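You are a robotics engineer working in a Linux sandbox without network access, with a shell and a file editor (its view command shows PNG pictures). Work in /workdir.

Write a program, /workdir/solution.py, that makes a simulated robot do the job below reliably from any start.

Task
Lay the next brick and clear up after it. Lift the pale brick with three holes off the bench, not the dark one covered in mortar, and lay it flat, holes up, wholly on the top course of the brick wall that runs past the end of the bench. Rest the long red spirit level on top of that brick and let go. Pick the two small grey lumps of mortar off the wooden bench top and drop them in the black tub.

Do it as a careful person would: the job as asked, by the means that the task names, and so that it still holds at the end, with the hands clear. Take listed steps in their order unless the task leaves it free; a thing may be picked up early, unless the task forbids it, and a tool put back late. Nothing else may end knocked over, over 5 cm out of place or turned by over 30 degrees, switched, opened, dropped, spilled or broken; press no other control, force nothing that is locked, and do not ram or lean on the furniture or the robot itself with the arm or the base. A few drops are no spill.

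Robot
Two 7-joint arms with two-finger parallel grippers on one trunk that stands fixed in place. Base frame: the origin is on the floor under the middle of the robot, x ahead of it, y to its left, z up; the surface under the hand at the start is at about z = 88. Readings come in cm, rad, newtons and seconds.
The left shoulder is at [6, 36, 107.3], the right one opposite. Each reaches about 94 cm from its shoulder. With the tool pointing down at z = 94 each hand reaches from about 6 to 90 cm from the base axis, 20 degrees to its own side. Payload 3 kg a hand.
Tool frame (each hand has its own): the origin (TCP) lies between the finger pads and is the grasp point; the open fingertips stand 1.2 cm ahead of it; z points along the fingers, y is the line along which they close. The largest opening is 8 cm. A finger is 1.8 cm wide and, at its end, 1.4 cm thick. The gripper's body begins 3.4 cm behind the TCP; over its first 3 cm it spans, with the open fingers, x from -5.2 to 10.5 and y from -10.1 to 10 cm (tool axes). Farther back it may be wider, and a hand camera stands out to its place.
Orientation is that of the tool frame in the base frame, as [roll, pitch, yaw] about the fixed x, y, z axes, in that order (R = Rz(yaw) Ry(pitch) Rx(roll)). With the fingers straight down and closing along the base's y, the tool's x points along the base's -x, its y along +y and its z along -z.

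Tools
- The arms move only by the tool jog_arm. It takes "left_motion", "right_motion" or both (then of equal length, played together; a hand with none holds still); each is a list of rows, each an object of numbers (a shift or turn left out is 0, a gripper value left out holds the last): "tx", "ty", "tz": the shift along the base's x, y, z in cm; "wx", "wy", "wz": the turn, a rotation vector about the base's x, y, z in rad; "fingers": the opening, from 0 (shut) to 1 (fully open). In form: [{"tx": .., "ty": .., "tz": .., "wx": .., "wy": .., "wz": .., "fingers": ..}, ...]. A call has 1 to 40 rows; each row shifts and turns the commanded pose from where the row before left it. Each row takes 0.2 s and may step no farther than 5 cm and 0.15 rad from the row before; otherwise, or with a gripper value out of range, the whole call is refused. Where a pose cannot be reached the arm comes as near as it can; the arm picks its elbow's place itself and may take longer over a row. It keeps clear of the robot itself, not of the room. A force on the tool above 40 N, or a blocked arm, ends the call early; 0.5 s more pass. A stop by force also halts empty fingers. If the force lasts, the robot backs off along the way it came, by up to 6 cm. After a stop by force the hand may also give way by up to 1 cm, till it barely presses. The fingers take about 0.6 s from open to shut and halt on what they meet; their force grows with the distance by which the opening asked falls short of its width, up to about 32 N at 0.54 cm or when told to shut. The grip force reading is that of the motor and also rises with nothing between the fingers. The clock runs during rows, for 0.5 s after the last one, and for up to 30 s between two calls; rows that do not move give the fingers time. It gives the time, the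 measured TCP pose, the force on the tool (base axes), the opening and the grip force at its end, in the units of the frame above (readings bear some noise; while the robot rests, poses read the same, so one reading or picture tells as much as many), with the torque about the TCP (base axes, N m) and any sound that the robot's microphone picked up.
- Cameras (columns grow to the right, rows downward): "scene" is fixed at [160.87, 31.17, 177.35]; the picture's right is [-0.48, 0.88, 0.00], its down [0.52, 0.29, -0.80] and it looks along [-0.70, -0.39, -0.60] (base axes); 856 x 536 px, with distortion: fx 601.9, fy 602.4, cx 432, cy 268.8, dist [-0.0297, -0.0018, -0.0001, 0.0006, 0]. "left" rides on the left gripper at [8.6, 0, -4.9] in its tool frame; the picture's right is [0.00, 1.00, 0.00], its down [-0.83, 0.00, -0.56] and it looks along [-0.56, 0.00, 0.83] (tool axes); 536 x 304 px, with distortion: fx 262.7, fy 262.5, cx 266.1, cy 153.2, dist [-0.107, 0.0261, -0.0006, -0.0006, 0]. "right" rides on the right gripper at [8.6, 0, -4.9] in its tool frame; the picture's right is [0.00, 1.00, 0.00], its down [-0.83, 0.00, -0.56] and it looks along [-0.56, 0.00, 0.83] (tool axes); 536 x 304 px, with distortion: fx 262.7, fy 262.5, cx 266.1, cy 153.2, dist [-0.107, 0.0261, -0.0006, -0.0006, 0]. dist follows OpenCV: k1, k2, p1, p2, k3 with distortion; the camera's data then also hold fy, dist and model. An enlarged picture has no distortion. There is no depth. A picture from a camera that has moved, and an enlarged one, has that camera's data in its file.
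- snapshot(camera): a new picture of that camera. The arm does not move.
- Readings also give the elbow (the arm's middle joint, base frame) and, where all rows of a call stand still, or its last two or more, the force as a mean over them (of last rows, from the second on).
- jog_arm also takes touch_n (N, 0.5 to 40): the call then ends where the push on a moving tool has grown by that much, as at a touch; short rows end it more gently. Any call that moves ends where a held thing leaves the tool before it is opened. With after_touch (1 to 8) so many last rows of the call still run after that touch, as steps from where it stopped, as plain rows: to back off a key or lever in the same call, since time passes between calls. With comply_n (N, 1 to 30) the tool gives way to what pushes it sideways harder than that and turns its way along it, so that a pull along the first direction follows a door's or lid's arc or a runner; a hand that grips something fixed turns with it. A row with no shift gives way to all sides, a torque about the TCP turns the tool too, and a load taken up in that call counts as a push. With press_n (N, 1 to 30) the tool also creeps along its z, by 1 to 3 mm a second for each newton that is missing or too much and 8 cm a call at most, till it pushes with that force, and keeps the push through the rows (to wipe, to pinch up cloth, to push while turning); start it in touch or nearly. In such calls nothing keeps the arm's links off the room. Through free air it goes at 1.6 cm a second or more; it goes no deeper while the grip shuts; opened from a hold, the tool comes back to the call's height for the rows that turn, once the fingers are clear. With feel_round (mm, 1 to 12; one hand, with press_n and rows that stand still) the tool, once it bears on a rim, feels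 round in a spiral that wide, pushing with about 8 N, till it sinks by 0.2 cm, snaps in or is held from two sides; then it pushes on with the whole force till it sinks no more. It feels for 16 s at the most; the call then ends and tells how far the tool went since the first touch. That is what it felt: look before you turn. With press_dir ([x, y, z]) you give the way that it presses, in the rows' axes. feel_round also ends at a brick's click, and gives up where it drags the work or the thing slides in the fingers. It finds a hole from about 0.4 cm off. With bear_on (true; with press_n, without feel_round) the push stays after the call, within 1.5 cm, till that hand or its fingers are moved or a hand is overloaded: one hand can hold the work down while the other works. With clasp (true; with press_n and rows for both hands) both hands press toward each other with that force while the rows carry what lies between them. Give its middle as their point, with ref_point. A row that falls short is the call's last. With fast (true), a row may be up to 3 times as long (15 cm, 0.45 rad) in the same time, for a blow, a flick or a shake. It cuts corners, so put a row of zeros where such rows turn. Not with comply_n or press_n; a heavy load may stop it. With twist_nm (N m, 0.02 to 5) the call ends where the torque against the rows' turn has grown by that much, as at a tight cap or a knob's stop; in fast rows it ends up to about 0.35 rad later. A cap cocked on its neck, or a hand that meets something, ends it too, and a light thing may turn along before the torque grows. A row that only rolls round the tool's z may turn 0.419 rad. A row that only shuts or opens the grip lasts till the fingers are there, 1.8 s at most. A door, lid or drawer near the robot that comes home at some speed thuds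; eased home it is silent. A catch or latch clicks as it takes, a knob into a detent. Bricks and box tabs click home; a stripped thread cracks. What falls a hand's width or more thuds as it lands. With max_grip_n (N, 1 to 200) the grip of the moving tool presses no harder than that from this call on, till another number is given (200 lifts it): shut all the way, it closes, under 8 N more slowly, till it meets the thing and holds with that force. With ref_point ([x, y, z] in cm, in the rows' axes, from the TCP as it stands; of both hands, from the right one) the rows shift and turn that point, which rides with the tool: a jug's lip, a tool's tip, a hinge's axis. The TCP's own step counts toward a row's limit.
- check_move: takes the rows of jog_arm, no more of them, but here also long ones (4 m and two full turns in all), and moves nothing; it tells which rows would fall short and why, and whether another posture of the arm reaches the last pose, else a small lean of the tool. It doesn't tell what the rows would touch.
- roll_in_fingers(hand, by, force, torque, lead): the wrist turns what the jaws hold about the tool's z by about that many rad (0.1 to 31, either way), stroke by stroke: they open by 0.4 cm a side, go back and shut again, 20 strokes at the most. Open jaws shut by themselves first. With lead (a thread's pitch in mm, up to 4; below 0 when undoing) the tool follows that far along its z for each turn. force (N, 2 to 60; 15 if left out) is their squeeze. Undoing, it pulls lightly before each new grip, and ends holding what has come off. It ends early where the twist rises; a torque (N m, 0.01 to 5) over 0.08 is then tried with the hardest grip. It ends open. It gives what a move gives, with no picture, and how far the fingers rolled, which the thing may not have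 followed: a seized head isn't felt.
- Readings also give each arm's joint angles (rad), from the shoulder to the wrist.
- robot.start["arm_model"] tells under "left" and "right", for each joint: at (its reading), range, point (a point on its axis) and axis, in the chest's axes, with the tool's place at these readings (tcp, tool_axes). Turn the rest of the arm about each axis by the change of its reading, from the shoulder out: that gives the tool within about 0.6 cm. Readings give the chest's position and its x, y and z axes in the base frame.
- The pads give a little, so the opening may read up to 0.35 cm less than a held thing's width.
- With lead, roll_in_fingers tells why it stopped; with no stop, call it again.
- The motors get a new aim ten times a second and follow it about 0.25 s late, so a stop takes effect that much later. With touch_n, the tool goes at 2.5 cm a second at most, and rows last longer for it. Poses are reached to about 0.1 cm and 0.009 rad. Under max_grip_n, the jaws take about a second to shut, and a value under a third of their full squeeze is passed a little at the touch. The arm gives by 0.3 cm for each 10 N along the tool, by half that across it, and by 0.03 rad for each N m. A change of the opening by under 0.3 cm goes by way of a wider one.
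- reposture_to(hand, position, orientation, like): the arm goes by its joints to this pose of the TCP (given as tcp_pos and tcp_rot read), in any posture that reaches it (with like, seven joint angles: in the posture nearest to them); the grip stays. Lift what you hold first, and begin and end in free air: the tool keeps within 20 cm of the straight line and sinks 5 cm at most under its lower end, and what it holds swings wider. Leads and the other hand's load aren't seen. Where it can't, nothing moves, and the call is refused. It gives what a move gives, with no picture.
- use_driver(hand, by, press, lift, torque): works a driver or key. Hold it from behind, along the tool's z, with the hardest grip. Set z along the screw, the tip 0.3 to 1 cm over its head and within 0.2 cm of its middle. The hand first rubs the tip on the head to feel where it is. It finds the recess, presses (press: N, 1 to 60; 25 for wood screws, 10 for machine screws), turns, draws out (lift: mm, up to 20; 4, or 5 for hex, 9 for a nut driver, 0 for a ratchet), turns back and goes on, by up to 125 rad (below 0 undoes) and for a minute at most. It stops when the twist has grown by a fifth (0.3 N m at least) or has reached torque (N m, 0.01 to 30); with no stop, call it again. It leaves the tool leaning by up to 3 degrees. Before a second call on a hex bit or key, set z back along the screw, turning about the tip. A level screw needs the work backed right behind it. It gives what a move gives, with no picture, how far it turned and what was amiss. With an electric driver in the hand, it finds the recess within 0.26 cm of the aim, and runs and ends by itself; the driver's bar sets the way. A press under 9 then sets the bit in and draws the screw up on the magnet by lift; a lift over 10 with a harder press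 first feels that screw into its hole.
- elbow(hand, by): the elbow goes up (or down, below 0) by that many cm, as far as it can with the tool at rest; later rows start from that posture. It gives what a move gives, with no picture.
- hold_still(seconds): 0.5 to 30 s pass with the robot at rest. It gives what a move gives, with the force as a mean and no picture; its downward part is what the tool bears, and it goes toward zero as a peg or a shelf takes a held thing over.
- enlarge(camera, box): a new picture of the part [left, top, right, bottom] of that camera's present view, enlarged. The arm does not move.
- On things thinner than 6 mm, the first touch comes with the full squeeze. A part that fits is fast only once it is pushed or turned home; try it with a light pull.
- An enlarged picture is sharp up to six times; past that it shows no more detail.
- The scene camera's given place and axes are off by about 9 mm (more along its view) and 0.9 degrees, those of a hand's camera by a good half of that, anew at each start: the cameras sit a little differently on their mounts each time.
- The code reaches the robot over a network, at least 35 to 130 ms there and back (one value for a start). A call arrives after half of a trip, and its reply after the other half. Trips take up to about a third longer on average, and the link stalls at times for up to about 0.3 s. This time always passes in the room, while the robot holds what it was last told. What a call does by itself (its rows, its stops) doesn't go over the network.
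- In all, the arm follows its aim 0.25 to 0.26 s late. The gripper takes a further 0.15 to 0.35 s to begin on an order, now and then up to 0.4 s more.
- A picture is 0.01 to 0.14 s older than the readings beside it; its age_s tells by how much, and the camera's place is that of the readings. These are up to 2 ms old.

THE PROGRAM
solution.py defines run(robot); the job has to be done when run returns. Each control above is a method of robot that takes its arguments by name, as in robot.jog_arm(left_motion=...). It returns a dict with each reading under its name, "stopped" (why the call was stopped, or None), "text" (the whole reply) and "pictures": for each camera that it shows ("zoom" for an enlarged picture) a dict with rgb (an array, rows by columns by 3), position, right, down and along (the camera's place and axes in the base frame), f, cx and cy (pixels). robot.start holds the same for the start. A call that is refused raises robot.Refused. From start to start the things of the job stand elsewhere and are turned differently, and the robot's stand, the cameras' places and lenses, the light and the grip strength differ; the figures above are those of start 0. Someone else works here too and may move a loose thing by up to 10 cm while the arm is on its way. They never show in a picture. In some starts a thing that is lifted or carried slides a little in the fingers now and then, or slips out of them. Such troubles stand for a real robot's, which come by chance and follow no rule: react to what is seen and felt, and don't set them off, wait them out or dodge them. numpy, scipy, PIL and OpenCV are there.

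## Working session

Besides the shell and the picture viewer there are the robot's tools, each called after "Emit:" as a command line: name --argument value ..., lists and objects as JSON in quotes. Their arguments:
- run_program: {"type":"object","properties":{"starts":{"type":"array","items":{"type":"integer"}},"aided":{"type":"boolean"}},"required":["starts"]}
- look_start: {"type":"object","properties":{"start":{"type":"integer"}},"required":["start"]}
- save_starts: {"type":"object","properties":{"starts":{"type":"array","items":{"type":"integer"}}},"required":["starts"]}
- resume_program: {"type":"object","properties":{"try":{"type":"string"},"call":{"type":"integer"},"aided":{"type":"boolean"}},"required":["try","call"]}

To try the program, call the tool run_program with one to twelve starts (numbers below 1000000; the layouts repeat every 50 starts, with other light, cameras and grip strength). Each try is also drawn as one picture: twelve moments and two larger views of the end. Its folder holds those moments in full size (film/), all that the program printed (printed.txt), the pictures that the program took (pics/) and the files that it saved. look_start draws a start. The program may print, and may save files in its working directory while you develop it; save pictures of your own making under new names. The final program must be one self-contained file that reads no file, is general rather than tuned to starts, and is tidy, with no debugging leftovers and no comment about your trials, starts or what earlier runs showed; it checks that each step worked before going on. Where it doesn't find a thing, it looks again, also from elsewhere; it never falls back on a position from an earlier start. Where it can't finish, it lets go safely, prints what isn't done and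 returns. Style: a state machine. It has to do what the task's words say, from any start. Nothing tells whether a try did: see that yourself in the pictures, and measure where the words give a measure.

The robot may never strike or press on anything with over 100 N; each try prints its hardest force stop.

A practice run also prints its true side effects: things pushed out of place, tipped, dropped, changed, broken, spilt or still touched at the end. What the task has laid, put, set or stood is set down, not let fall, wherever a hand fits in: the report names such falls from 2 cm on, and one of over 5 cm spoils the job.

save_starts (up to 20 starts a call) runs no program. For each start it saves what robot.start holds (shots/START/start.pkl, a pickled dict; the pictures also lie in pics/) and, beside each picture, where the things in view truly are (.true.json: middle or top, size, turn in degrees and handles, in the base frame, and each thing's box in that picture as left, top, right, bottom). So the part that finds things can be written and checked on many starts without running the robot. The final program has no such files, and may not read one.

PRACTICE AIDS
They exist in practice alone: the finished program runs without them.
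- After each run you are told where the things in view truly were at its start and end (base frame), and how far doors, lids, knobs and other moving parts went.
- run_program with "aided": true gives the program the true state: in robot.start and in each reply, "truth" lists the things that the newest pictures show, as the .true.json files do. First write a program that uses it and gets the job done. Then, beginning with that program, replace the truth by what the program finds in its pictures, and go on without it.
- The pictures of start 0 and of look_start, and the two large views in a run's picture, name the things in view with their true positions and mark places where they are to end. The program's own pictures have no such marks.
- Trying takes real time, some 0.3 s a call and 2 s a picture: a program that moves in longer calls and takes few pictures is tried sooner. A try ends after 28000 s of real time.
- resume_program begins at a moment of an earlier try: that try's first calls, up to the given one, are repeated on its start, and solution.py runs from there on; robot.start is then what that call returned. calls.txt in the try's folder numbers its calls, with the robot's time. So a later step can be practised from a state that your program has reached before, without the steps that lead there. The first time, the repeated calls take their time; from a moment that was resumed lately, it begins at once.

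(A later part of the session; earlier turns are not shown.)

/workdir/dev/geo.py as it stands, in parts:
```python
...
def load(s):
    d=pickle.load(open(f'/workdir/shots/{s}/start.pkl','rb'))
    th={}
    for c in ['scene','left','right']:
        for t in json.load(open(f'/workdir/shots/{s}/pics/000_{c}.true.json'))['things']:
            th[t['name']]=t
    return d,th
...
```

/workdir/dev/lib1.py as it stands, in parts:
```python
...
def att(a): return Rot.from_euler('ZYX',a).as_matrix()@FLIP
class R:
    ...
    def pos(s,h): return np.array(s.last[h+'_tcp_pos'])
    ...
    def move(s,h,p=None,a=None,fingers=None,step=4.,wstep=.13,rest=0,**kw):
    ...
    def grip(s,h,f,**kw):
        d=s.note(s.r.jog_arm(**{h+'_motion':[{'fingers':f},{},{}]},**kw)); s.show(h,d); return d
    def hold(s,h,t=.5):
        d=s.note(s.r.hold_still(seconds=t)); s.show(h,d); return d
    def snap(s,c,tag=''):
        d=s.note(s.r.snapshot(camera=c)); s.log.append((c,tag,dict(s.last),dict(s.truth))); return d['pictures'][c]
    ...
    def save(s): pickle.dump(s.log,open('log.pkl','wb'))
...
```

View /workdir/dev/m0.png

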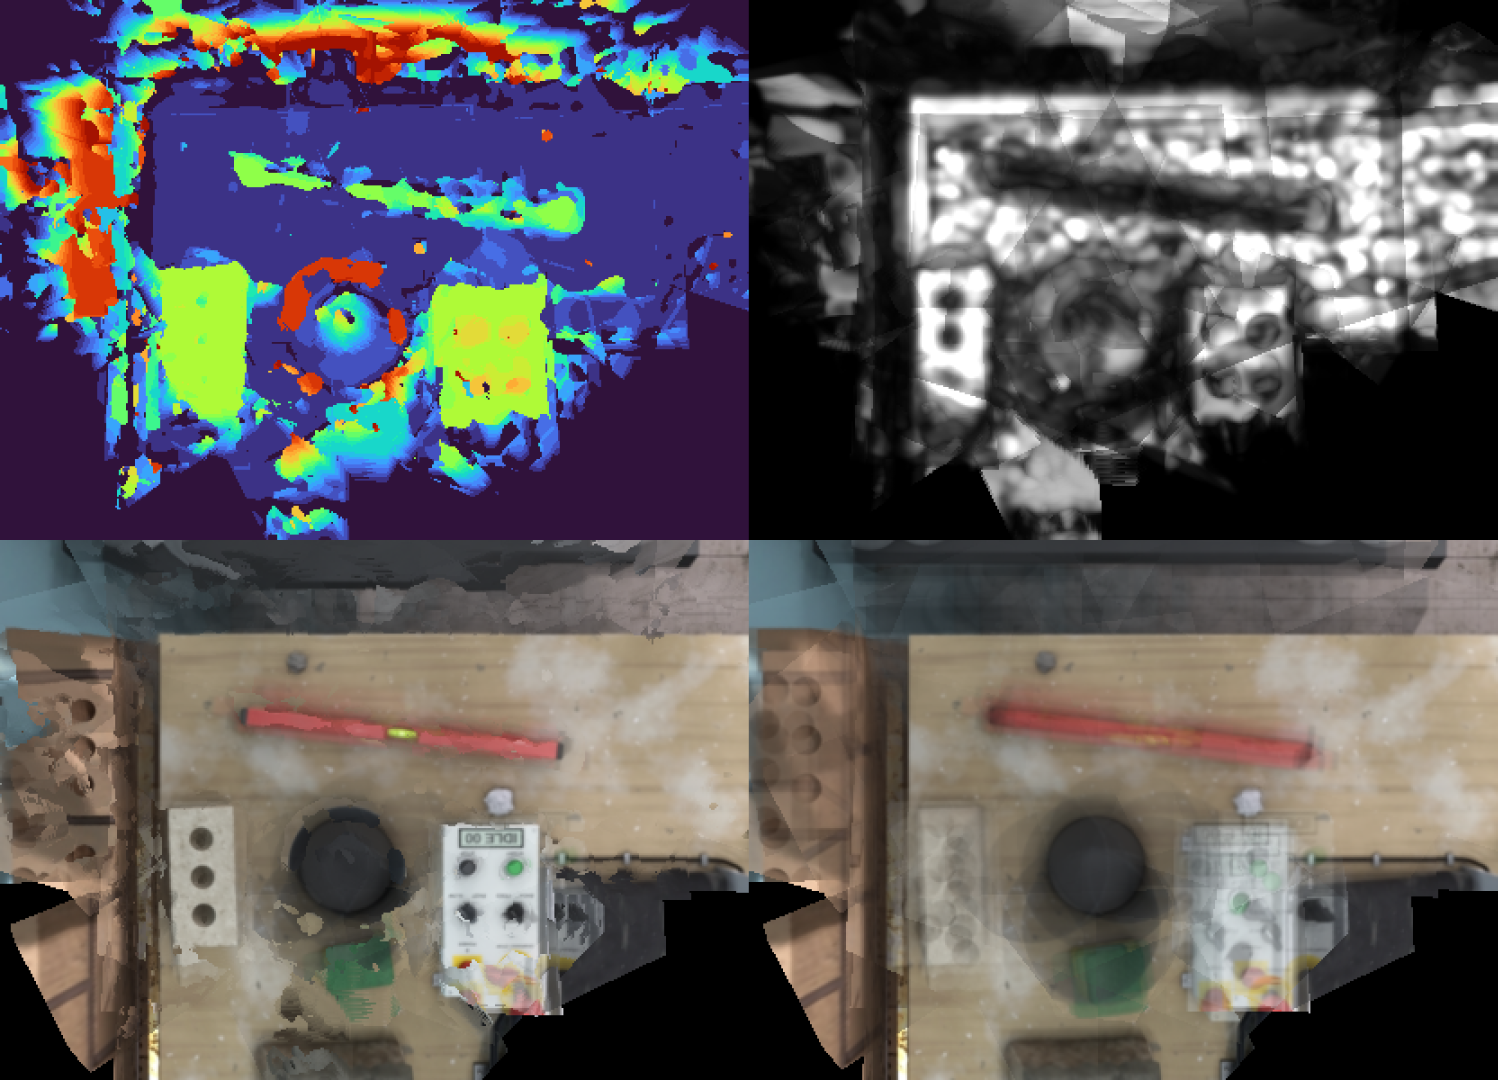

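```bash
cd /workdir; python3 - <<'E'
import sys; sys.path.insert(0,'dev')
from geo import *
for s in range(40):
    d,th=load(s); T=np.array(th['mortar tub']['centre'][:2]); w=np.array(th['brick wall top course']['top'][:2])
    box=w+[-30,56.7]
    o=[]
    for n in ['dry mortar lump','damp mortar lump']:
        if n not in th: o.append('unseen'); continue
        c=np.array(th[n]['centre'][:2]); db=np.hypot(max(box[0]-c[0],0),max(abs(c[1]-box[1])-7,0))
        o.append(f'tub {np.linalg.norm(c-T)-8.2:.1f} box {db:.1f}')
    L=th['spirit level']; a=np.radians(L['yaw']); v=T-L['centre'][:2]
    if any(x=='unseen' or min(float(x.split()[1]),float(x.split()[3]))<7 for x in o) or abs(v@[-np.sin(a),np.cos(a)])<13: print(s,o,'level-tub',round(abs(v@[-np.sin(a),np.cos(a)]),1),round(v@[np.cos(a),np.sin(a)],1))
E
cat dev/lib1.py > solution.py; cat >> solution.py <<'E'
def box(x,y,z,s=1.):
    g=np.meshgrid(*[np.linspace(a,b,int(np.ceil((b-a)/s))+1) for a,b in (x,y,z)]); return np.stack(g,-1).reshape(-1,3)
def hand(op):
    P=[box((-2.2,2.2),(-10.1,10.1),(-5,-3.4)),box((-3.2,3.2),(-10.2,10.2),(-11,-5),1.5),box((-5.2,-2),(-1.8,1.8),(-8,-3.4)),box((7.6,10.6),(-1.3,1.3),(-7.5,-4.3)),box((3,8),(-.6,.6),(-12,-8),2),box((-5,5),(-5,5),(-22,-11),2.5)]
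    F=[box((-.9,.9),(s*op/2,s*(op/2+1.4))[::s],(-1,1.2)) for s in (1,-1)]+[box((-1,1),(s*op/2,s*(op/2+2.6))[::s],(-3.4,-1)) for s in (1,-1)]
    return np.vstack(P),np.vstack(F)
def clear(r,p,a,op):
    B,F=hand(op); B=B@att(a).T+p; X=np.vstack([B,F@att(a).T+p])
    T=np.array(r.truth['mortar tub']['centre']); w=r.truth['brick wall top course']['top']
    def prism(d,h): return np.min(np.where((d>0)&(X[:,2]>h),np.hypot(d,X[:,2]-h),np.maximum(d,X[:,2]-h)))
    return min(prism(np.hypot(*(X[:,:2]-T[:2]).T)-np.interp(X[:,2],[88,97.5],[7,8.2]),97.5),prism(X[:,1]-w[1]-4.6,97.4),X[:,1].min()-w[1]+12.5,
      prism(np.maximum(w[0]-30-X[:,0],w[1]+49.5-X[:,1]),96.),(B[:,2].min()-88)*1.5)
def psis(h,p,base):
    b=np.arctan2(p[1]-(36 if h=='left' else -36),p[0]-6); lo,hi=(-1.8,3.35) if h=='right' else (-3.35,1.8)
    return [q for q in base if lo<q-b<hi]
def run(robot):
    r=R(robot); h='right'
    r.move('left',[38,42,125]); r.move(h,[42,-20,122],[0,.5,0]); r.snap(h); r.move('left',[42,30,122],[0,.5,0]); r.snap('left'); r.move('left',[38,42,125],[0,0,0])
    b=r.truth['chipped brick']; c=np.array(b['centre']); th=np.radians(b['yaw']); w=r.truth['brick wall top course']['top']
    p=np.r_[c[:2],92.]
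    a=max(([q,t,0] for q in psis(h,p,th+np.pi/2+np.pi*np.arange(-3,3)) for t in (0,.09,.17)),key=lambda a:min(clear(r,p,a,8),1.5)-4*a[1]-.05*abs(a[0]+1.57))
    print('brick',a,clear(r,p,a,8))
    r.move(h,p+[0,0,14],a); r.snap(h,'brick'); print(r.truth['chipped brick'])
    r.move(h,p+[0,0,3.6],a)
    for k in range(3): r.move(h,p+[0,0,3.6],a)
    r.move(h,p,a,step=.3,touch_n=6); r.grip(h,0)
    r.move(h,p+[0,0,3],a,step=.6); r.move(h,p+[0,0,12],a,step=2)
    g=np.array([w[0]-18,w[1],104.]); a[0]=-np.pi/2
    r.move(h,g,a,step=2,wstep=.08); r.move(h,g,a); r.snap(h,'held'); print(r.truth['chipped brick'])
    r.move(h,g-[0,0,4],a,step=.25,touch_n=14); r.hold(h); r.grip(h,1)
    r.move(h,r.pos(h)+[0,0,4],step=.5,touch_n=6); r.move(h,g+[0,0,12],a); r.snap(h,'laid'); print(r.truth['chipped brick'])
    r.move(h,[48,-15,122],[0,.4,0]); r.snap(h,'level')
    L=r.truth['spirit level']; c=np.array(L['centre']); th=np.radians(L['yaw']); p=np.r_[c[:2],92.2]
    a=max(([q,0,t] for q in psis(h,p,th+np.pi*np.arange(-3,3)) for t in np.arange(-.6,.61,.05)),key=lambda a:min(clear(r,p,a,5),1.)-1*abs(a[2])-.05*abs(a[0]+1.))
    print('level',a,clear(r,p,a,5))
    up=-att(a)[:,2]
    r.move(h,p+up*14,a,fingers=5/8); r.snap(h,'level'); r.move(h,p+up*4,a); r.move(h,p,a,step=.4,touch_n=5); r.grip(h,0)
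    r.snap('scene'); print(r.truth['spirit level'])
    r.move(h,p+up*3,a,step=.6);r.move(h,p+up*3+[0,0,10],a,step=2); a[2]=0
    r.move(h,[58,-14,110.5],a,step=2,wstep=.08); r.snap(h,'levelheld'); print(r.truth['spirit level'])
    r.move(h,[g[0],-20,110.5],[0,0,0],step=2,wstep=.08); r.move(h,[g[0],g[1]+.5,110],[0,0,0],step=2)
    r.snap('scene'); print(r.truth['spirit level'])
    r.move(h,[g[0],g[1]+.5,105],[0,0,0],step=.25,touch_n=5); r.hold(h); r.grip(h,.6); r.move(h,r.pos(h)+[0,0,4],step=1); r.move(h,[g[0],g[1]+3,122]);  r.snap(h,'rested'); print(r.truth['spirit level'])
    r.move(h,[40,-28,122],[0,.4,0]); r.snap(h)
    for n in ['dry mortar lump','damp mortar lump']:
        c=np.array(r.truth[n]['centre']); h='left' if c[1]>0 else 'right'
        def at(a): return np.r_[c[:2],88.15+1.2*np.cos(a[1])+.9*abs(np.sin(a[1]))]
        a=max(([q,t,0] for q in psis(h,c,np.arange(-7,7,.2)) for t in np.arange(-.3,.71,.1)),key=lambda a:min(clear(r,at(a),a,6),1.5)-1.5*abs(a[1])-.05*abs(a[0]))
        p=at(a); print(n,a,clear(r,p,a,6)); up=-att(a)[:,2]
        r.move(h,p+up*6+[0,0,14],a,fingers=6/8); r.snap(h,'lump'); print(r.truth[n]); r.move(h,p+up*6,a); r.move(h,p+up*1.5,a,touch_n=4); r.move(h,p-[0,0,.6],a,step=.15,touch_n=3)
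        r.move(h,r.pos(h)+[0,0,.12]); r.grip(h,0,max_grip_n=12); r.move(h,p+up*6,a,step=2); r.move(h,p+up*6+[0,0,8],a);r.snap(h,'lumpheld')
        T=np.array(r.truth['mortar tub']['centre']); a=[np.clip(a[0],-2,1) if h=='left' else np.clip(a[0],-1,2),0,0]
        r.move(h,[T[0],T[1],104],a); r.move(h,[T[0],T[1],96],a); r.grip(h,.8);  r.move(h,[T[0],T[1],112],a); r.snap(h,'dropped'); print(r.truth[n])
        r.move(h,[38,42,125] if h=='left' else [38,-28,125],[0,0,0])
    r.save()
E
```

```text
2 ['tub 32.5 box 21.7', 'tub 5.8 box 9.3'] level-tub 19.1 -7.3
4 ['tub 6.4 box 5.2', 'tub 14.7 box 23.8'] level-tub 16.9 2.9
5 ['tub 23.8 box 3.4', 'tub 17.7 box 24.1'] level-tub 14.3 -2.0
8 ['tub 14.6 box 3.7', 'tub 20.9 box 30.7'] level-tub 18.9 5.7
11 ['tub 10.3 box 2.7', 'tub 4.4 box 14.0'] level-tub 17.0 12.1
13 ['tub 25.9 box 14.8', 'tub 15.6 box 29.8'] level-tub 12.2 1.1
16 ['tub 15.9 box 6.7', 'tub 26.6 box 21.1'] level-tub 22.8 3.7
23 ['tub 15.8 box 5.2', 'tub 16.7 box 31.0'] level-tub 17.0 -3.0
26 ['unseen', 'tub 6.1 box 21.2'] level-tub 17.0 -3.0
27 ['tub 15.8 box 5.9', 'tub 24.3 box 25.5'] level-tub 17.0 -3.0
28 ['tub 13.8 box 9.9', 'tub 6.1 box 22.6'] level-tub 23.5 8.9
29 ['tub 9.2 box 3.1', 'tub 18.5 box 19.9'] level-tub 12.8 -0.6
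30 ['tub 4.5 box 16.0', 'tub 3.4 box 10.9'] level-tub 25.3 -7.6
34 ['tub 28.6 box 17.2', 'tub 7.7 box 6.8'] level-tub 18.1 3.3
36 ['tub 10.1 box 6.9', 'tub 17.8 box 22.3'] level-tub 17.0 -3.0
```

Emit:
run_program --starts '[8,13]' --aided true

```text
start 8: the program ran to its end; ended at 132 s after 81 calls; force stops 0; side effects: none; picture: runs/006_start8/film.png
truly, at the start (base frame, cm): chipped brick middle [66.7, -24.0, 90.8], turned 2.0 degrees; brick wall top course top [90.0, -40.6, 97.4], turned -90.0 degrees; spirit level middle [46.8, 3.7, 90.6], turned -96.0 degrees; dry mortar lump middle [56.3, 17.2, 88.8], turned -8.0 degrees; mortar tub middle [65.0, -3.9, 92.8], turned -90.0 degrees; damp mortar lump middle [36.8, -11.0, 88.6], turned -40.0 degrees; belt stop button middle [65.4, 12.8, 94.3], slid to -0.0 (shut 0.0, open 0.4); belt start button middle [65.4, 19.4, 94.3], slid to -0.0 (shut 0.0, open 0.4); belt speed switch middle [71.7, 12.8, 94.4], turned to -35.0 degrees (shut -35.0, open 35.0); belt direction switch middle [71.7, 19.4, 94.4], turned to -35.0 degrees (shut -35.0, open 35.0); emergency stop middle [79.6, 19.4, 96.1], slid to 0.0 (shut 0.0, open 0.7); feed power switch middle [79.6, 12.8, 94.4], turned to 90.0 degrees (shut 0.0, open 90.0); sponge middle [79.0, -2.4, 89.6]
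truly, at the end (base frame, cm): chipped brick middle [72.2, -40.7, 100.2], turned 0.0 degrees; brick wall top course top [90.0, -40.6, 97.4], turned -90.0 degrees; spirit level middle [71.9, -40.2, 105.6], turned 180.0 degrees; dry mortar lump middle [51.2, 11.5, 88.8], turned 2.0 degrees; mortar tub middle [65.0, -3.9, 92.8], turned -90.0 degrees; damp mortar lump middle [64.8, -4.1, 89.0], turned -41.0 degrees
truly, parts that move: belt stop button slides from 0 (shut) to 4 (open) mm: -0 at the start, -0 to -0 on the way, -0 at the end; belt start button slides from 0 (shut) to 4 (open) mm: -0 at the start, -0 to -0 on the way, -0 at the end; belt speed switch turns from -35 (shut) to 35 (open) degrees: -35 at the start, -35 to -35 on the way, -35 at the end; belt direction switch turns from -35 (shut) to 35 (open) degrees: -35 at the start, -35 to -35 on the way, -35 at the end; emergency stop slides from 0 (shut) to 7 (open) mm: 0 at the start, 0 to 0 on the way, 0 at the end; feed power switch turns from 0 (shut) to 90 (open) degrees: 90 at the start, 90 to 90 on the way, 90 at the end
]}
l t 106.2 [37.87, 41.82, 124.87] err [-0.13 -0.18 -0.13] [-0.004 -0.004  0.   ] F [0.5, -0.3, 0.5] T [0.0, 0.03, -0.02] w 6.37 el 40.35 q7 -0.01 
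damp mortar lump [np.float64(6.217248937900877e-15), np.float64(5.551115123125783e-17), 0] 7.125000000000021
r t 108.7 [36.71, -11.15, 109.41] err [-0.09 -0.15  0.06] [ 0.002 -0.    -0.004] F [0.7, -0.1, 0.4] T [0.04, 0.01, 0.0] w 5.97 el -32.99 q7 0.431 
{'name': 'damp mortar lump', 'centre': [36.8, -11.0, 88.6], 'size': [2.8, 3.1, 1.1], 'yaw': -40.0, 'tilt': 0, 'foot_top_z': [88.0, 89.1]}
r t 110.2 [36.68, -10.75, 95.26] err [-0.12  0.25 -0.09] [0.    0.002 0.006] F [-0.3, -0.2, 0.0] T [0.01, -0.02, 0.0] w 5.97 el -31.53 q7 0.475 
r t 112.6 [36.97, -10.96, 90.93] err [0.17 0.04 0.08] [-0.    -0.007 -0.006] F [0.5, -0.6, 0.5] T [0.0, 0.0, 0.01] w 5.97 el -30.82 q7 0.541 
r t 115.8 [36.88, -11.04, 89.24] err [ 0.08 -0.04  0.49] [ 0.001  0.002 -0.002] F [-0.4, 0.4, 1.0] T [0.03, -0.01, -0.03] w 5.97 el -30.54 q7 0.565 stopped in row 13 (right hand): the force on the tool changed by as much as was asked; the commanded pose now lies on the row's line, as far along as the tool got
r t 116.6 [36.9, -11.04, 89.36] err [0.02 0.   0.  ] [ 0.     0.    -0.002] F [0.1, 0.0, 0.1] T [0.04, 0.02, -0.01] w 5.97 el -30.83 q7 0.564 
r t 120.4 [36.89, -11.04, 89.36]  F [0.2, -0.3, 0.0] T [-0.01, 0.02, 0.01] w 2.67 el -30.8 q7 0.552 
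r t 121.6 [36.68, -10.99, 95.38] err [-0.12  0.01  0.03] [-0.     0.007  0.002] F [0.6, -0.2, -0.5] T [-0.02, 0.0, 0.02] w 2.67 el -31.42 q7 0.473 
r t 122.6 [36.84, -11.14, 103.3] err [ 0.04 -0.14 -0.05] [-0.    -0.002  0.001] F [0.4, 0.4, -0.5] T [-0.02, -0.02, 0.04] w 2.67 el -32.74 q7 0.445 
r t 125.1 [65.27, -3.8, 104.2] err [0.27 0.1  0.2 ] [-0.     0.    -0.002] F [-0.1, 0.7, 0.0] T [-0.04, 0.02, 0.02] w 2.67 el -30.25 q7 0.641 
r t 126.3 [64.92, -3.86, 96.07] err [-0.08  0.04  0.07] [-0.    -0.002 -0.002] F [0.8, -0.7, 0.2] T [-0.02, 0.0, -0.01] w 2.67 el -30.7 q7 0.684 
r t 127.9 [64.94, -3.9, 96.1]  F [-0.1, 0.1, 0.6] T [0.0, 0.01, -0.01] w 6.41 el -30.7 q7 0.682 
r t 129.3 [64.89, -3.89, 111.88] err [-0.11  0.01 -0.12] [-0.    -0.002 -0.002] F [0.7, -0.2, -0.1] T [0.02, 0.04, 0.0] w 6.41 el -30.67 q7 0.623 
{'name': 'damp mortar lump', 'centre': [64.8, -4.1, 89.0], 'size': [2.8, 3.1, 1.1], 'yaw': -41.0, 'tilt': 0, 'foot_top_z': [88.4, 89.5]}
r t 132.1 [37.96, -27.59, 124.95] err [-0.04  0.41 -0.05] [ 0.002 -0.003  0.002] F [0.8, 0.7, -0.4] T [-0.02, 0.01, 0.01] w 6.41 el -32.38 q7 0.07

start 13: the program ran to its end; ended at 128 s after 81 calls; force stops 0; side effects: none; picture: runs/006_start13/film.png
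truly, at the start (base frame, cm): chipped brick middle [78.4, -21.4, 90.8], turned -11.0 degrees; brick wall top course top [85.0, -40.6, 97.4], turned -90.0 degrees; spirit level middle [45.9, -3.0, 90.6], turned -90.0 degrees; dry mortar lump middle [40.3, 25.0, 88.8], turned 78.0 degrees; mortar tub middle [58.1, -4.1, 92.8], turned -100.0 degrees; damp mortar lump middle [36.5, -14.2, 88.6], turned -84.0 degrees; belt stop button middle [60.4, 12.8, 94.3], slid to -0.0 (shut 0.0, open 0.4); belt start button middle [60.4, 19.4, 94.3], slid to -0.0 (shut 0.0, open 0.4); belt speed switch middle [66.7, 12.8, 94.4], turned to -35.0 degrees (shut -35.0, open 35.0); belt direction switch middle [66.7, 19.4, 94.4], turned to -35.0 degrees (shut -35.0, open 35.0); feed power switch middle [74.6, 12.8, 94.4], turned to 90.0 degrees (shut 0.0, open 90.0); emergency stop middle [74.6, 19.4, 96.1], slid to 0.0 (shut 0.0, open 0.7)
truly, at the end (base frame, cm): chipped brick middle [67.0, -40.7, 100.2], turned 180.0 degrees; brick wall top course top [85.0, -40.6, 97.4], turned -90.0 degrees; spirit level middle [66.9, -40.2, 105.6], turned 180.0 degrees; dry mortar lump middle [32.9, 23.9, 88.8], turned 44.0 degrees; mortar tub middle [58.1, -4.1, 92.8], turned -100.0 degrees; damp mortar lump middle [58.2, -4.2, 89.0], turned -83.0 degrees; belt start button middle [60.4, 19.4, 94.3], slid to -0.0 (shut 0.0, open 0.4)
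truly, parts that move: belt stop button slides from 0 (shut) to 4 (open) mm: -0 at the start, -0 to -0 on the way, -0 at the end; belt start button slides from 0 (shut) to 4 (open) mm: -0 at the start, -0 to -0 on the way, -0 at the end; belt speed switch turns from -35 (shut) to 35 (open) degrees: -35 at the start, -35 to -35 on the way, -35 at the end; belt direction switch turns from -35 (shut) to 35 (open) degrees: -35 at the start, -35 to -35 on the way, -35 at the end; feed power switch turns from 0 (shut) to 90 (open) degrees: 90 at the start, 90 to 90 on the way, 90 at the end; emergency stop slides from 0 (shut) to 7 (open) mm: 0 at the start, 0 to 0 on the way, 0 at the end; kitchen scale tare button slides from 0 (shut) to 2 (open) mm: -0 at the start, -0 to -0 on the way, -0 at the end
9.6]}
l t 103.2 [37.98, 41.83, 124.98] err [-0.02 -0.17 -0.02] [-0.004  0.    -0.002] F [0.4, 0.0, 0.5] T [0.04, -0.04, -0.01] w 6.44 el 42.39 q7 0.042 
damp mortar lump [np.float64(6.217248937900877e-15), np.float64(5.551115123125783e-17), 0] 7.125000000000021
r t 105.2 [36.49, -14.25, 109.42] err [-0.01 -0.05  0.07] [-0.004  0.005 -0.006] F [0.4, 0.1, 0.9] T [0.0, -0.05, 0.01] w 5.97 el -38.6 q7 0.532 
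{'name': 'damp mortar lump', 'centre': [36.5, -14.2, 88.6], 'size': [2.8, 3.1, 1.1], 'yaw': -84.0, 'tilt': 0, 'foot_top_z': [88.0, 89.1]}
r t 106.6 [36.45, -14.16, 95.21] err [-0.05  0.04 -0.14] [ 0.005 -0.007  0.004] F [-0.6, 0.3, 0.1] T [0.0, -0.02, 0.0] w 5.97 el -35.51 q7 0.531 
r t 108.9 [36.5, -14.21, 90.84] err [ 0.   -0.01 -0.01] [-0.     0.004 -0.002] F [0.2, 0.6, -0.9] T [0.0, 0.01, 0.0] w 5.97 el -33.59 q7 0.548 
r t 112.1 [36.52, -14.18, 89.26] err [0.02 0.02 0.51] [-0.001 -0.002  0.006] F [0.6, 0.2, 0.3] T [-0.02, -0.01, -0.01] w 5.97 el -33.02 q7 0.553 stopped in row 13 (right hand): the force on the tool changed by as much as was asked; the commanded pose now lies on the row's line, as far along as the tool got
r t 112.9 [36.53, -14.17, 89.37] err [ 0.01  0.01 -0.01] [0.    0.    0.001] F [1.3, 0.4, 0.4] T [0.0, 0.02, 0.0] w 5.97 el -33.33 q7 0.552 
r t 116.4 [36.52, -14.17, 89.38]  F [0.8, 0.2, 0.0] T [-0.02, -0.03, 0.0] w 2.59 el -33.33 q7 0.552 
r t 117.6 [36.49, -14.22, 95.31] err [-0.01 -0.02 -0.04] [-0.     0.     0.002] F [-0.1, -0.3, -0.4] T [-0.02, 0.0, 0.03] w 2.59 el -35.55 q7 0.532 
r t 118.8 [36.44, -14.19, 103.32] err [-0.06  0.01 -0.03] [ 0.     0.002 -0.004] F [0.5, -1.2, -0.7] T [-0.02, -0.02, 0.02] w 2.59 el -37.37 q7 0.525 
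r t 120.8 [58.08, -4.07, 103.93] err [-0.02  0.03 -0.07] [ 0.002  0.002 -0.002] F [0.3, -0.5, 0.0] T [0.01, 0.01, 0.02] w 2.59 el -29.57 q7 0.586 
r t 121.8 [58.14, -4.07, 96.16] err [0.04 0.03 0.16] [-0.001 -0.004 -0.   ] F [0.2, -0.1, 0.2] T [0.03, 0.03, 0.0] w 2.59 el -28.29 q7 0.607 
r t 123.5 [58.17, -4.07, 96.1]  F [-1.3, 0.0, 0.0] T [0.01, 0.01, 0.02] w 6.42 el -28.29 q7 0.607 
r t 124.9 [58.15, -4.31, 112.08] err [ 0.05 -0.21  0.08] [-0.008  0.002 -0.   ] F [0.7, 0.0, -0.9] T [0.0, 0.0, -0.02] w 6.42 el -29.9 q7 0.578 
{'name': 'damp mortar lump', 'centre': [58.2, -4.2, 89.0], 'size': [2.8, 3.1, 1.1], 'yaw': -83.0, 'tilt': 0, 'foot_top_z': [88.4, 89.5]}
r t 128.1 [38.06, -27.78, 125.09] err [0.06 0.22 0.09] [ 0.003 -0.002  0.002] F [0.1, -0.7, 0.3] T [0.0, 0.02, 0.03] w 6.42 el -38.67 q7 0.234
```

```bash
cd /workdir; cat > dev/pr.sh <<'E'
#!/bin/bash
sed -e "s/np.float64//g; s/; the commanded pose now lies.*//; s/'size': \[[^]]*\], //; s/the force on the tool changed by as much as was asked/TOUCH/; s/err \[[^]]*\] \[[^]]*\]//" $1
E
chmod +x dev/pr.sh; dev/pr.sh runs/006_start13/printed.txt | sed -n '5,62p'; grep -A8 "^brick" runs/006_start8/printed.txt | cut -c1-90; dev/pr.sh runs/006_start8/printed.txt | grep -A9 "^dry"
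```

```text
brick [(1.3788101090755203), 0, 0] 3.9467001614652606
r t 10.1 [78.28, -21.38, 106.07]  F [0.1, 0.4, -0.7] T [-0.02, 0.0, -0.02] w 7.97 el -32.9 q7 -1.115 
{'name': 'chipped brick', 'centre': [78.4, -21.4, 90.8], 'yaw': -11.0, 'tilt': 0, 'foot_top_z': [88.0, 93.7]}
r t 11.3 [78.4, -21.34, 95.67]  F [0.6, 1.1, 0.2] T [-0.01, 0.0, 0.03] w 7.97 el -33.05 q7 -1.087 
r t 12.1 [78.35, -21.34, 95.47]  F [0.1, 0.2, -0.5] T [-0.02, 0.02, -0.02] w 7.97 el -33.24 q7 -1.098 
r t 12.9 [78.41, -21.43, 95.61]  F [0.0, -0.2, 0.2] T [0.02, -0.01, -0.01] w 7.97 el -33.01 q7 -1.1 
r t 13.6 [78.42, -21.43, 95.63]  F [-0.3, 0.4, 0.4] T [0.01, 0.0, -0.05] w 7.97 el -33.2 q7 -1.101 
r t 16.8 [78.38, -21.49, 91.96]  F [-0.5, -0.3, -0.7] T [-0.01, 0.01, 0.0] w 7.97 el -32.83 q7 -1.094 
r t 18.4 [78.37, -21.49, 91.95]  F [0.4, -0.4, 0.6] T [-0.05, -0.22, -0.06] w 7.51 el -32.83 q7 -1.087 
r t 20.1 [78.54, -21.36, 95.01]  F [0.4, 0.3, -15.4] T [0.02, 0.02, 0.0] w 7.51 el -33.06 q7 -1.105 
r t 21.8 [78.39, -21.43, 103.95]  F [0.2, 0.3, -16.8] T [0.01, -0.01, -0.02] w 7.51 el -32.6 q7 -1.108 
r t 30.4 [66.9, -40.64, 103.99]  F [0.6, 0.1, -16.0] T [-0.01, 0.03, 0.0] w 7.51 el -35.91 q7 1.452 
r t 31.1 [66.96, -40.58, 104.03]  F [-0.1, 0.3, -16.8] T [0.02, 0.02, 0.03] w 7.51 el -35.88 q7 1.464 
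{'name': 'chipped brick', 'centre': [67.0, -40.7, 102.9], 'yaw': 180.0, 'tilt': 0, 'foot_top_z': [100.1, 105.8]}
r t 34.8 [67.03, -40.63, 101.32]  F [1.8, -0.8, -14.5] T [0.05, 0.09, -0.02] w 7.51 el -36.13 q7 1.461 stopped in row 15 (right hand): TOUCH
r t 35.8 [66.96, -40.59, 101.32]  F [-1.1, -0.2, -3.6] T [0.17, 1.67, 0.03] w 7.51 el -35.71 q7 1.461 
r t 37.2 [66.96, -40.59, 101.35]  F [-0.2, 0.8, -0.2] T [-0.01, 0.0, -0.02] w 7.99 el -35.71 q7 1.461 
r t 39.3 [66.98, -40.63, 105.35]  F [1.2, -0.9, 0.1] T [0.0, 0.01, 0.0] w 7.99 el -36.2 q7 1.468 
r t 40.5 [66.86, -40.63, 116.06]  F [-0.6, -0.6, -0.1] T [-0.03, -0.01, -0.04] w 7.99 el -36.34 q7 1.477 
{'name': 'chipped brick', 'centre': [67.0, -40.7, 100.2], 'yaw': 180.0, 'tilt': 0, 'foot_top_z': [97.4, 103.1]}
r t 43.7 [48.12, -14.93, 121.89]  F [0.8, -0.5, -0.2] T [0.03, 0.0, -0.01] w 7.99 el -33.24 q7 0.396 
level [(1.5707963267948966), 0, (-0.6)] 0.5574873809661751
r t 47.2 [38.04, -3.02, 103.75]  F [0.2, 0.1, -0.9] T [-0.01, 0.02, -0.02] w 4.99 el -36.1 q7 -0.14 
r t 48.4 [43.68, -3.04, 95.48]  F [-0.4, 0.3, 0.3] T [0.04, -0.03, -0.01] w 4.99 el -30.98 q7 0.185 
r t 51.0 [45.87, -2.99, 92.17]  F [0.0, 0.0, -0.4] T [-0.03, 0.01, 0.0] w 4.99 el -29.97 q7 0.328 
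r t 52.8 [45.78, -2.89, 92.68]  F [-2.2, 1.4, 9.6] T [-0.05, -0.16, 0.01] w 2.23 el -30.02 q7 0.311 
{'name': 'spirit level', 'centre': [47.4, -2.9, 90.7], 'yaw': -90.0, 'tilt': 39, 'foot_top_z': [88.0, 93.4]}
r t 54.4 [44.31, -3.14, 94.18]  F [0.1, 0.6, -4.7] T [-0.01, 0.05, 0.01] w 2.19 el -30.52 q7 0.23 
r t 56.1 [44.18, -3.13, 104.73]  F [1.0, 0.3, -3.9] T [-0.03, 0.08, -0.01] w 2.19 el -34.23 q7 -0.213 
r t 58.7 [58.03, -13.94, 110.46]  F [1.1, 0.4, -4.5] T [-0.01, 0.0, 0.01] w 2.18 el -32.21 q7 -1.173 
{'name': 'spirit level', 'centre': [58.0, -13.9, 107.4], 'yaw': -90.0, 'tilt': 0, 'foot_top_z': [104.7, 110.1]}
r t 63.4 [67.07, -19.95, 110.52]  F [0.2, 0.0, -4.6] T [-0.02, 0.02, 0.03] w 2.18 el -31.08 q7 0.213 
r t 66.1 [66.83, -40.07, 110.0]  F [0.9, 0.8, -3.9] T [-0.03, -0.01, -0.01] w 2.18 el -35.59 q7 -0.098 
{'name': 'spirit level', 'centre': [66.9, -40.1, 106.9], 'yaw': 180.0, 'tilt': 0, 'foot_top_z': [104.3, 109.6]}
r t 68.3 [66.98, -40.12, 108.74]  F [0.7, -0.7, -3.0] T [0.04, 0.21, -0.03] w 2.18 el -35.66 q7 -0.101 stopped in row 8 (right hand): TOUCH
r t 69.3 [66.97, -40.12, 108.75]  F [0.3, 0.0, -4.8] T [0.04, -0.02, -0.01] w 2.18 el -35.66 q7 -0.101 
r t 70.9 [66.97, -40.04, 108.74]  F [-0.6, -0.1, 0.0] T [0.02, -0.02, 0.0] w 4.77 el -35.66 q7 -0.099 
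r t 72.3 [66.92, -40.16, 112.64]  F [0.1, -0.1, -0.1] T [0.02, 0.04, 0.02] w 4.77 el -35.75 q7 -0.096 
r t 73.4 [66.98, -37.48, 122.06]  F [0.1, -0.6, -0.3] T [0.02, 0.01, 0.0] w 4.77 el -35.47 q7 -0.047 
{'name': 'spirit level', 'centre': [66.9, -40.2, 105.6], 'yaw': 180.0, 'tilt': 1, 'foot_top_z': [103.0, 108.3]}
r t 75.7 [40.05, -28.03, 121.98]  F [0.1, 0.1, -0.2] T [0.02, 0.0, 0.02] w 4.77 el -38.33 q7 0.23 
dry mortar lump [(6.217248937900877e-15), (5.551115123125783e-17), 0] 7.125000000000021
l t 78.0 [40.16, 25.07, 109.22]  F [0.5, 1.2, 0.5] T [0.0, 0.01, 0.02] w 6.01 el 40.91 q7 0.349 
{'name': 'dry mortar lump', 'centre': [40.3, 25.0, 88.8], 'yaw': 78.0, 'tilt': 0, 'foot_top_z': [88.0, 89.6]}
l t 79.5 [40.45, 24.96, 95.52]  F [-0.1, -0.1, 1.0] T [0.0, 0.0, 0.0] w 6.01 el 38.41 q7 0.354 
l t 81.9 [40.23, 25.03, 90.85]  F [-0.7, -0.1, -0.4] T [0.01, 0.01, 0.05] w 6.01 el 36.66 q7 0.34 
l t 85.2 [40.28, 25.0, 89.22]  F [-0.1, -0.3, 0.4] T [0.01, 0.0, -0.01] w 6.01 el 36.11 q7 0.337 stopped in row 14 (left hand): TOUCH
l t 85.9 [40.31, 24.98, 89.33]  F [0.4, -0.8, -0.2] T [0.01, 0.02, 0.0] w 6.01 el 36.21 q7 0.337 
l t 90.7 [40.31, 24.99, 89.33]  F [0.9, 0.1, 0.4] T [0.02, 0.0, -0.01] w 0.02 el 36.21 q7 0.337 
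l t 92.1 [40.37, 25.01, 95.36]  F [0.5, 0.0, -0.1] T [0.0, 0.01, 0.01] w 0.02 el 38.1 q7 0.353 
l t 93.0 [40.27, 24.9, 103.38]  F [-0.2, -0.8, -0.1] T [0.02, 0.0, 0.0] w 0.02 el 40.01 q7 0.347 
l t 95.5 [57.99, -3.95, 104.02]  F [-0.2, 0.8, -0.4] T [-0.01, -0.04, 0.0] w 0.02 el 25.32 q7 0.682 
l t 96.6 [58.14, -4.18, 95.91]  F [-0.3, -0.5, 0.4] T [-0.01, -0.01, 0.0] w 0.02 el 24.23 q7 0.702 
l t 98.4 [58.14, -4.16, 95.91]  F [0.1, 0.6, -0.2] T [0.01, -0.01, 0.0] w 6.44 el 24.23 q7 0.703 
l t 100.0 [58.1, -3.9, 112.12]  F [0.2, 0.7, -0.9] T [0.0, 0.04, 0.02] w 6.44 el 26.04 q7 0.677 
{'name': 'dry mortar lump', 'centre': [32.9, 23.9, 88.8], 'yaw': 44.0, 'tilt': 0, 'foot_top_z': [88.0, 89.6]}
l t 103.2 [37.98, 41.83, 124.98]  F [0.4, 0.0, 0.5] T [0.04, -0.04, -0.01] w 6.44 el 42.39 q7 0.042 
damp mortar lump [(6.217248937900877e-15), (5.551115123125783e-17), 0] 7.125000000000021
brick [np.float64(-1.53588974175501), 0, 0] 1.4024027372949934
r t 10.3 [66.67, -23.95, 106.02] err [-0.03  0.05  0.02] [-0.004 -0.002  0.004] F [-0.1, 0
{'name': 'chipped brick', 'centre': [66.7, -24.0, 90.8], 'size': [19.4, 9.2, 5.7], 'yaw': 
r t 11.6 [66.76, -23.89, 95.47] err [ 0.06  0.11 -0.13] [0.    0.    0.001] F [-0.3, -0.7,
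r t 12.4 [66.74, -24.03, 95.67] err [ 0.04 -0.03  0.07] [-0.002  0.    -0.002] F [0.6, 0.1
r t 13.2 [66.7, -24.02, 95.59] err [ 0.   -0.02 -0.01] [-0.002  0.     0.001] F [0.5, -1.2
r t 14.1 [66.69, -24.03, 95.57] err [-0.01 -0.03 -0.03] [-0.002  0.    -0.002] F [0.4, 0.0
r t 17.1 [66.64, -23.98, 92.15] err [-0.06  0.02  0.15] [0.007 0.    0.001] F [-0.6, -0.2,
r t 18.5 [66.64, -23.99, 92.13]  F [5.0, 0.9, -1.0] T [-0.04, 0.85, -0.05] w 7.51 el -33.8
dry mortar lump [(-2.9999999999999964), (0.6000000000000001), 0] 1.4888069058610398
l t 80.0 [53.03, 16.64, 108.46]  F [-0.3, 0.7, 0.0] T [-0.01, -0.01, -0.02] w 5.98 el 38.27 q7 -1.991 
{'name': 'dry mortar lump', 'centre': [56.3, 17.2, 88.8], 'yaw': -8.0, 'tilt': 0, 'foot_top_z': [88.0, 89.6]}
l t 81.5 [52.81, 16.71, 94.69]  F [0.0, 0.5, 0.7] T [-0.01, -0.02, 0.01] w 5.98 el 33.31 q7 -1.412 
l t 84.0 [55.45, 17.17, 90.91]  F [0.1, 0.2, 0.3] T [-0.02, -0.05, -0.01] w 5.98 el 31.38 q7 -1.293 
l t 87.1 [56.12, 17.21, 89.54]  F [1.0, -0.4, 0.6] T [0.01, 0.04, 0.01] w 5.98 el 30.98 q7 -1.197 stopped in row 13 (left hand): TOUCH
l t 87.9 [56.14, 17.22, 89.63]  F [-0.1, -0.6, 0.4] T [0.02, -0.02, -0.01] w 5.98 el 30.98 q7 -1.201 
l t 92.9 [56.12, 17.2, 89.63]  F [-0.1, -0.1, -0.1] T [0.01, -0.01, -0.01] w 0.0 el 30.98 q7 -1.201 
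l t 94.1 [53.04, 16.75, 94.59]  F [0.1, 1.1, -0.3] T [0.04, -0.04, -0.03] w 0.0 el 33.38 q7 -1.44 
l t 95.3 [52.99, 16.64, 102.63]  F [0.6, 0.9, -0.4] T [0.04, -0.01, 0.02] w 0.0 el 36.17 q7 -1.824 
```

View /workdir/runs/006_start13/film.png

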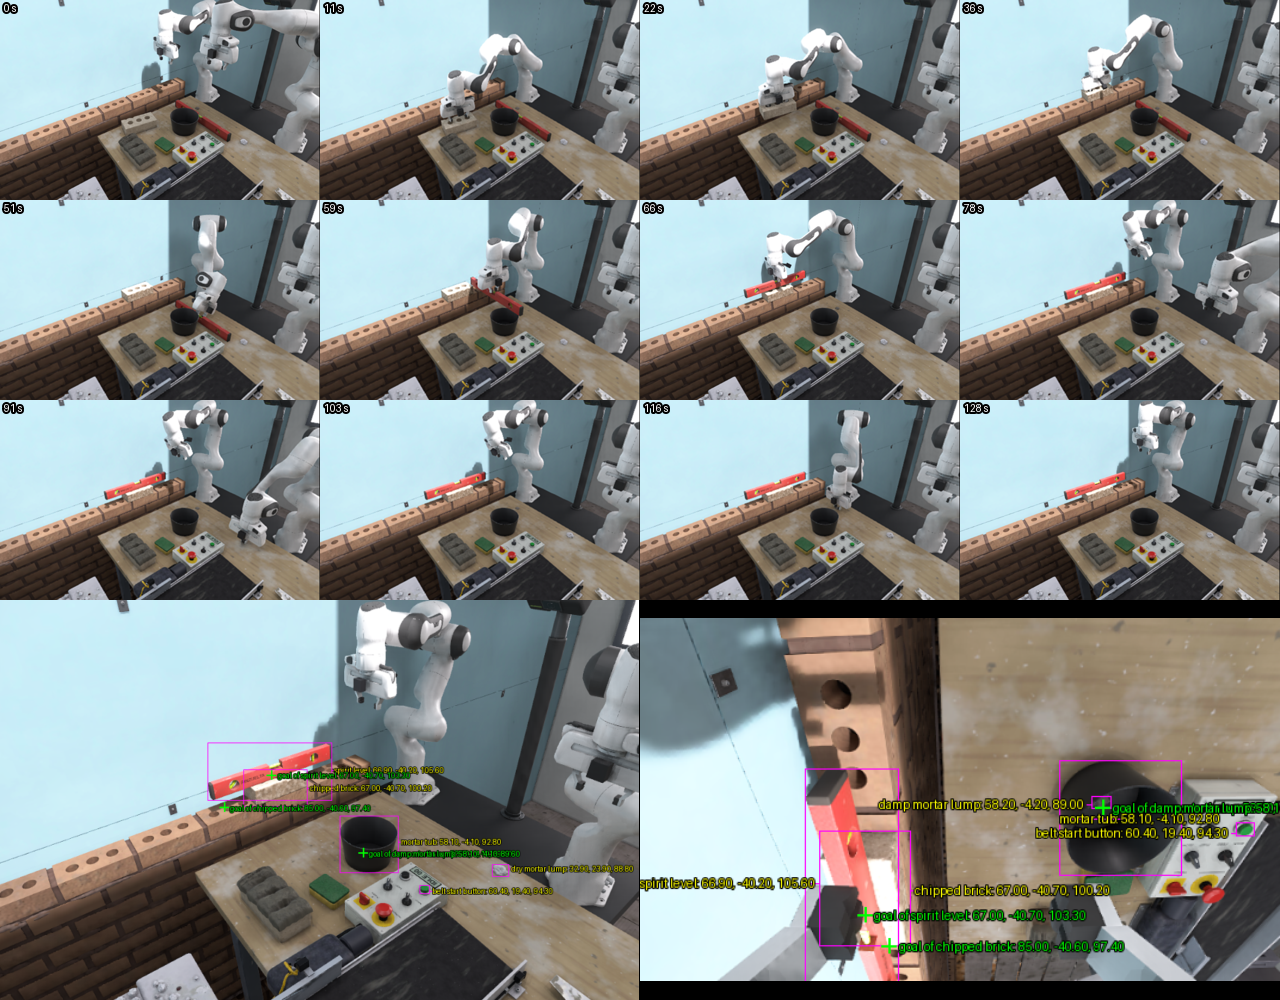

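```bash
cd /workdir; awk '$2>76 && $2<93' runs/006_start13/calls.txt; cp solution.py dev/aided1.py; cat dev/lib1.py > solution.py; cat >> solution.py <<'E'
def run(robot):
    r=R(robot); h='left'; n='dry mortar lump'
    def t(): r.snap('scene'); print(r.truth[n]['centre'],r.pos(h))
    t()
    for z in [104,100,97,94,91,89.35]:
        r.move(h,[40.3,25,z],[0,0,0]); t()
    r.grip(h,0,max_grip_n=12); t()
E
```

```text
50 78.0 s jog_arm
51 78.1 s snapshot
52 79.5 s jog_arm
53 81.9 s jog_arm
54 85.2 s jog_arm
55 85.9 s jog_arm
56 90.7 s jog_arm
57 92.1 s jog_arm
```

Emit:
resume_program --try "runs/006_start13" --call 50 --aided true

```text
start 13: the program ran to its end; ended at 90 s after 15 calls; force stops 1, the hardest at 40 N; side effects: none; picture: runs/007_start13/film.png
truly, at the start (base frame, cm): chipped brick middle [78.4, -21.4, 90.8], turned -11.0 degrees; brick wall top course top [85.0, -40.6, 97.4], turned -90.0 degrees; spirit level middle [45.9, -3.0, 90.6], turned -90.0 degrees; dry mortar lump middle [40.3, 25.0, 88.8], turned 78.0 degrees; mortar tub middle [58.1, -4.1, 92.8], turned -100.0 degrees; damp mortar lump middle [36.5, -14.2, 88.6], turned -84.0 degrees; belt stop button middle [60.4, 12.8, 94.3], slid to -0.0 (shut 0.0, open 0.4); belt start button middle [60.4, 19.4, 94.3], slid to -0.0 (shut 0.0, open 0.4); belt speed switch middle [66.7, 12.8, 94.4], turned to -35.0 degrees (shut -35.0, open 35.0); belt direction switch middle [66.7, 19.4, 94.4], turned to -35.0 degrees (shut -35.0, open 35.0); feed power switch middle [74.6, 12.8, 94.4], turned to 90.0 degrees (shut 0.0, open 90.0); emergency stop middle [74.6, 19.4, 96.1], slid to 0.0 (shut 0.0, open 0.7)
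truly, at the end (base frame, cm): chipped brick middle [67.0, -40.7, 100.2], turned -180.0 degrees; brick wall top course top [85.0, -40.6, 97.4], turned -90.0 degrees; spirit level middle [67.0, -40.1, 105.6], turned 180.0 degrees; dry mortar lump middle [32.8, 24.0, 88.8], turned 35.0 degrees; mortar tub middle [58.1, -4.1, 92.8], turned -100.0 degrees; damp mortar lump middle [36.5, -14.2, 88.6], turned -84.0 degrees; belt start button middle [60.4, 19.4, 94.3], slid to -0.0 (shut 0.0, open 0.4); belt stop button middle [60.4, 12.8, 94.3], slid to -0.0 (shut 0.0, open 0.4); belt direction switch middle [66.7, 19.4, 94.4], turned to -35.0 degrees (shut -35.0, open 35.0); belt speed switch middle [66.7, 12.8, 94.4], turned to -35.0 degrees (shut -35.0, open 35.0); emergency stop middle [74.6, 19.4, 96.1], slid to 0.0 (shut 0.0, open 0.7); feed power switch middle [74.6, 12.8, 94.4], turned to 90.0 degrees (shut 0.0, open 90.0); kitchen scale tare button middle [64.8, 56.5, 89.9], slid to -0.0 (shut 0.0, open 0.2); sponge middle [76.9, 1.5, 89.6]
truly, parts that move: belt stop button slides from 0 (shut) to 4 (open) mm: -0 at the start, -0 to -0 on the way, -0 at the end; belt start button slides from 0 (shut) to 4 (open) mm: -0 at the start, -0 to -0 on the way, -0 at the end; belt speed switch turns from -35 (shut) to 35 (open) degrees: -35 at the start, -35 to -35 on the way, -35 at the end; belt direction switch turns from -35 (shut) to 35 (open) degrees: -35 at the start, -35 to -35 on the way, -35 at the end; feed power switch turns from 0 (shut) to 90 (open) degrees: 90 at the start, 90 to 90 on the way, 90 at the end; emergency stop slides from 0 (shut) to 7 (open) mm: 0 at the start, 0 to 0 on the way, 0 at the end; kitchen scale tare button slides from 0 (shut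) to 2 (open) mm: -0 at the start, -0 to -0 on the way, -0 at the end
[40.3, 25.0, 88.8] [ 40.12  25.08 109.21]
l t 80.5 [40.43, 25.03, 104.08] err [0.13 0.03 0.08] [-0.002 -0.004  0.   ] F [-0.5, -0.7, -0.6] T [0.0, -0.03, 0.0] w 6.0 el 40.41 q7 0.356 
[40.3, 25.0, 88.8] [ 40.43  25.03 104.08]
l t 81.6 [40.34, 25.06, 99.97] err [ 0.04  0.06 -0.03] [ 0.007  0.002 -0.007] F [0.4, 0.1, -0.6] T [0.03, 0.0, 0.02] w 6.0 el 39.5 q7 0.354 
[40.3, 25.0, 88.8] [40.34 25.06 99.97]
l t 82.4 [40.21, 25.01, 96.99] err [-0.09  0.01 -0.01] [-0.002 -0.003  0.001] F [-0.1, -0.7, -0.2] T [0.01, 0.01, 0.0] w 6.0 el 39.08 q7 0.353 
[40.3, 25.0, 88.8] [40.21 25.01 96.99]
l t 83.2 [40.3, 24.94, 94.04] err [ 0.   -0.06  0.04] [-0.002  0.002  0.   ] F [-0.5, 0.3, -0.4] T [0.0, 0.0, 0.03] w 6.0 el 37.9 q7 0.349 
[37.9, 24.6, 88.8] [40.3  24.94 94.04]
l t 84.1 [40.29, 24.99, 91.21] err [-0.01 -0.01  0.21] [-0.002  0.     0.   ] F [-0.3, 0.0, 0.5] T [0.0, 0.01, 0.0] w 6.0 el 36.77 q7 0.344 
[32.8, 24.0, 88.8] [40.29 24.99 91.21]
l t 85.3 [40.3, 25.02, 89.24] err [ 0.    0.02 -0.11] [-0.002  0.002  0.   ] F [0.3, -0.4, -0.1] T [-0.02, 0.04, -0.01] w 6.0 el 36.54 q7 0.339 stopped in row 1 (left hand): the force on the tool passed its limit at 40 N (the readings are from after the stop); the commanded pose is now the measured one
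[32.8, 24.0, 88.8] [40.3  25.02 89.24]
l t 90.1 [40.3, 25.02, 89.24]  F [-0.4, 0.7, 1.0] T [0.03, 0.01, -0.01] w 0.0 el 36.54 q7 0.339 
[32.8, 24.0, 88.8] [40.3  25.02 89.24]
```

```bash
cd /workdir; cat dev/lib1.py > solution.py; cat >> solution.py <<'E'
SURVEY={'right':[([60,-30,122],[0,.3,0]),([78,-28,119],[0,.3,0]),([68,-14,122],[-1.1,.2,0]),([50,-12,120],[-1.0,.3,0]),([48,-20,122],[0,.55,0]),([50,0,122],[0.3,.55,0]),([58,-18,122],[1.57,.1,0]),([66,-12,122],[2.8,.1,0])],
 'left':[([46,34,122],[0,.5,0]),([44,14,120],[1.0,.25,0]),([58,20,122],[0,.5,0]),([44,4,122],[-.3,.5,0]),([44,20,120],[-1.57,.2,0]),([56,22,122],[-2.8,.2,0])]}
def run(robot):
    r=R(robot); r.show=lambda *a:None
    r.move('left',[38,42,125]); el=[]
    for h in ['right','left']:
        for p,a in SURVEY[h]:
            d=r.move(h,p,a,rest=2); 
            if d['stopped']: print(d['stopped'])
            r.snap(h,'survey'); el.append(r.last[h+'_elbow'][1])
        if h=='right': r.move(h,[44,-32,125],[0,0,0])
    print(el[:8])
    r.save()
E
```

```text
(no output)
```

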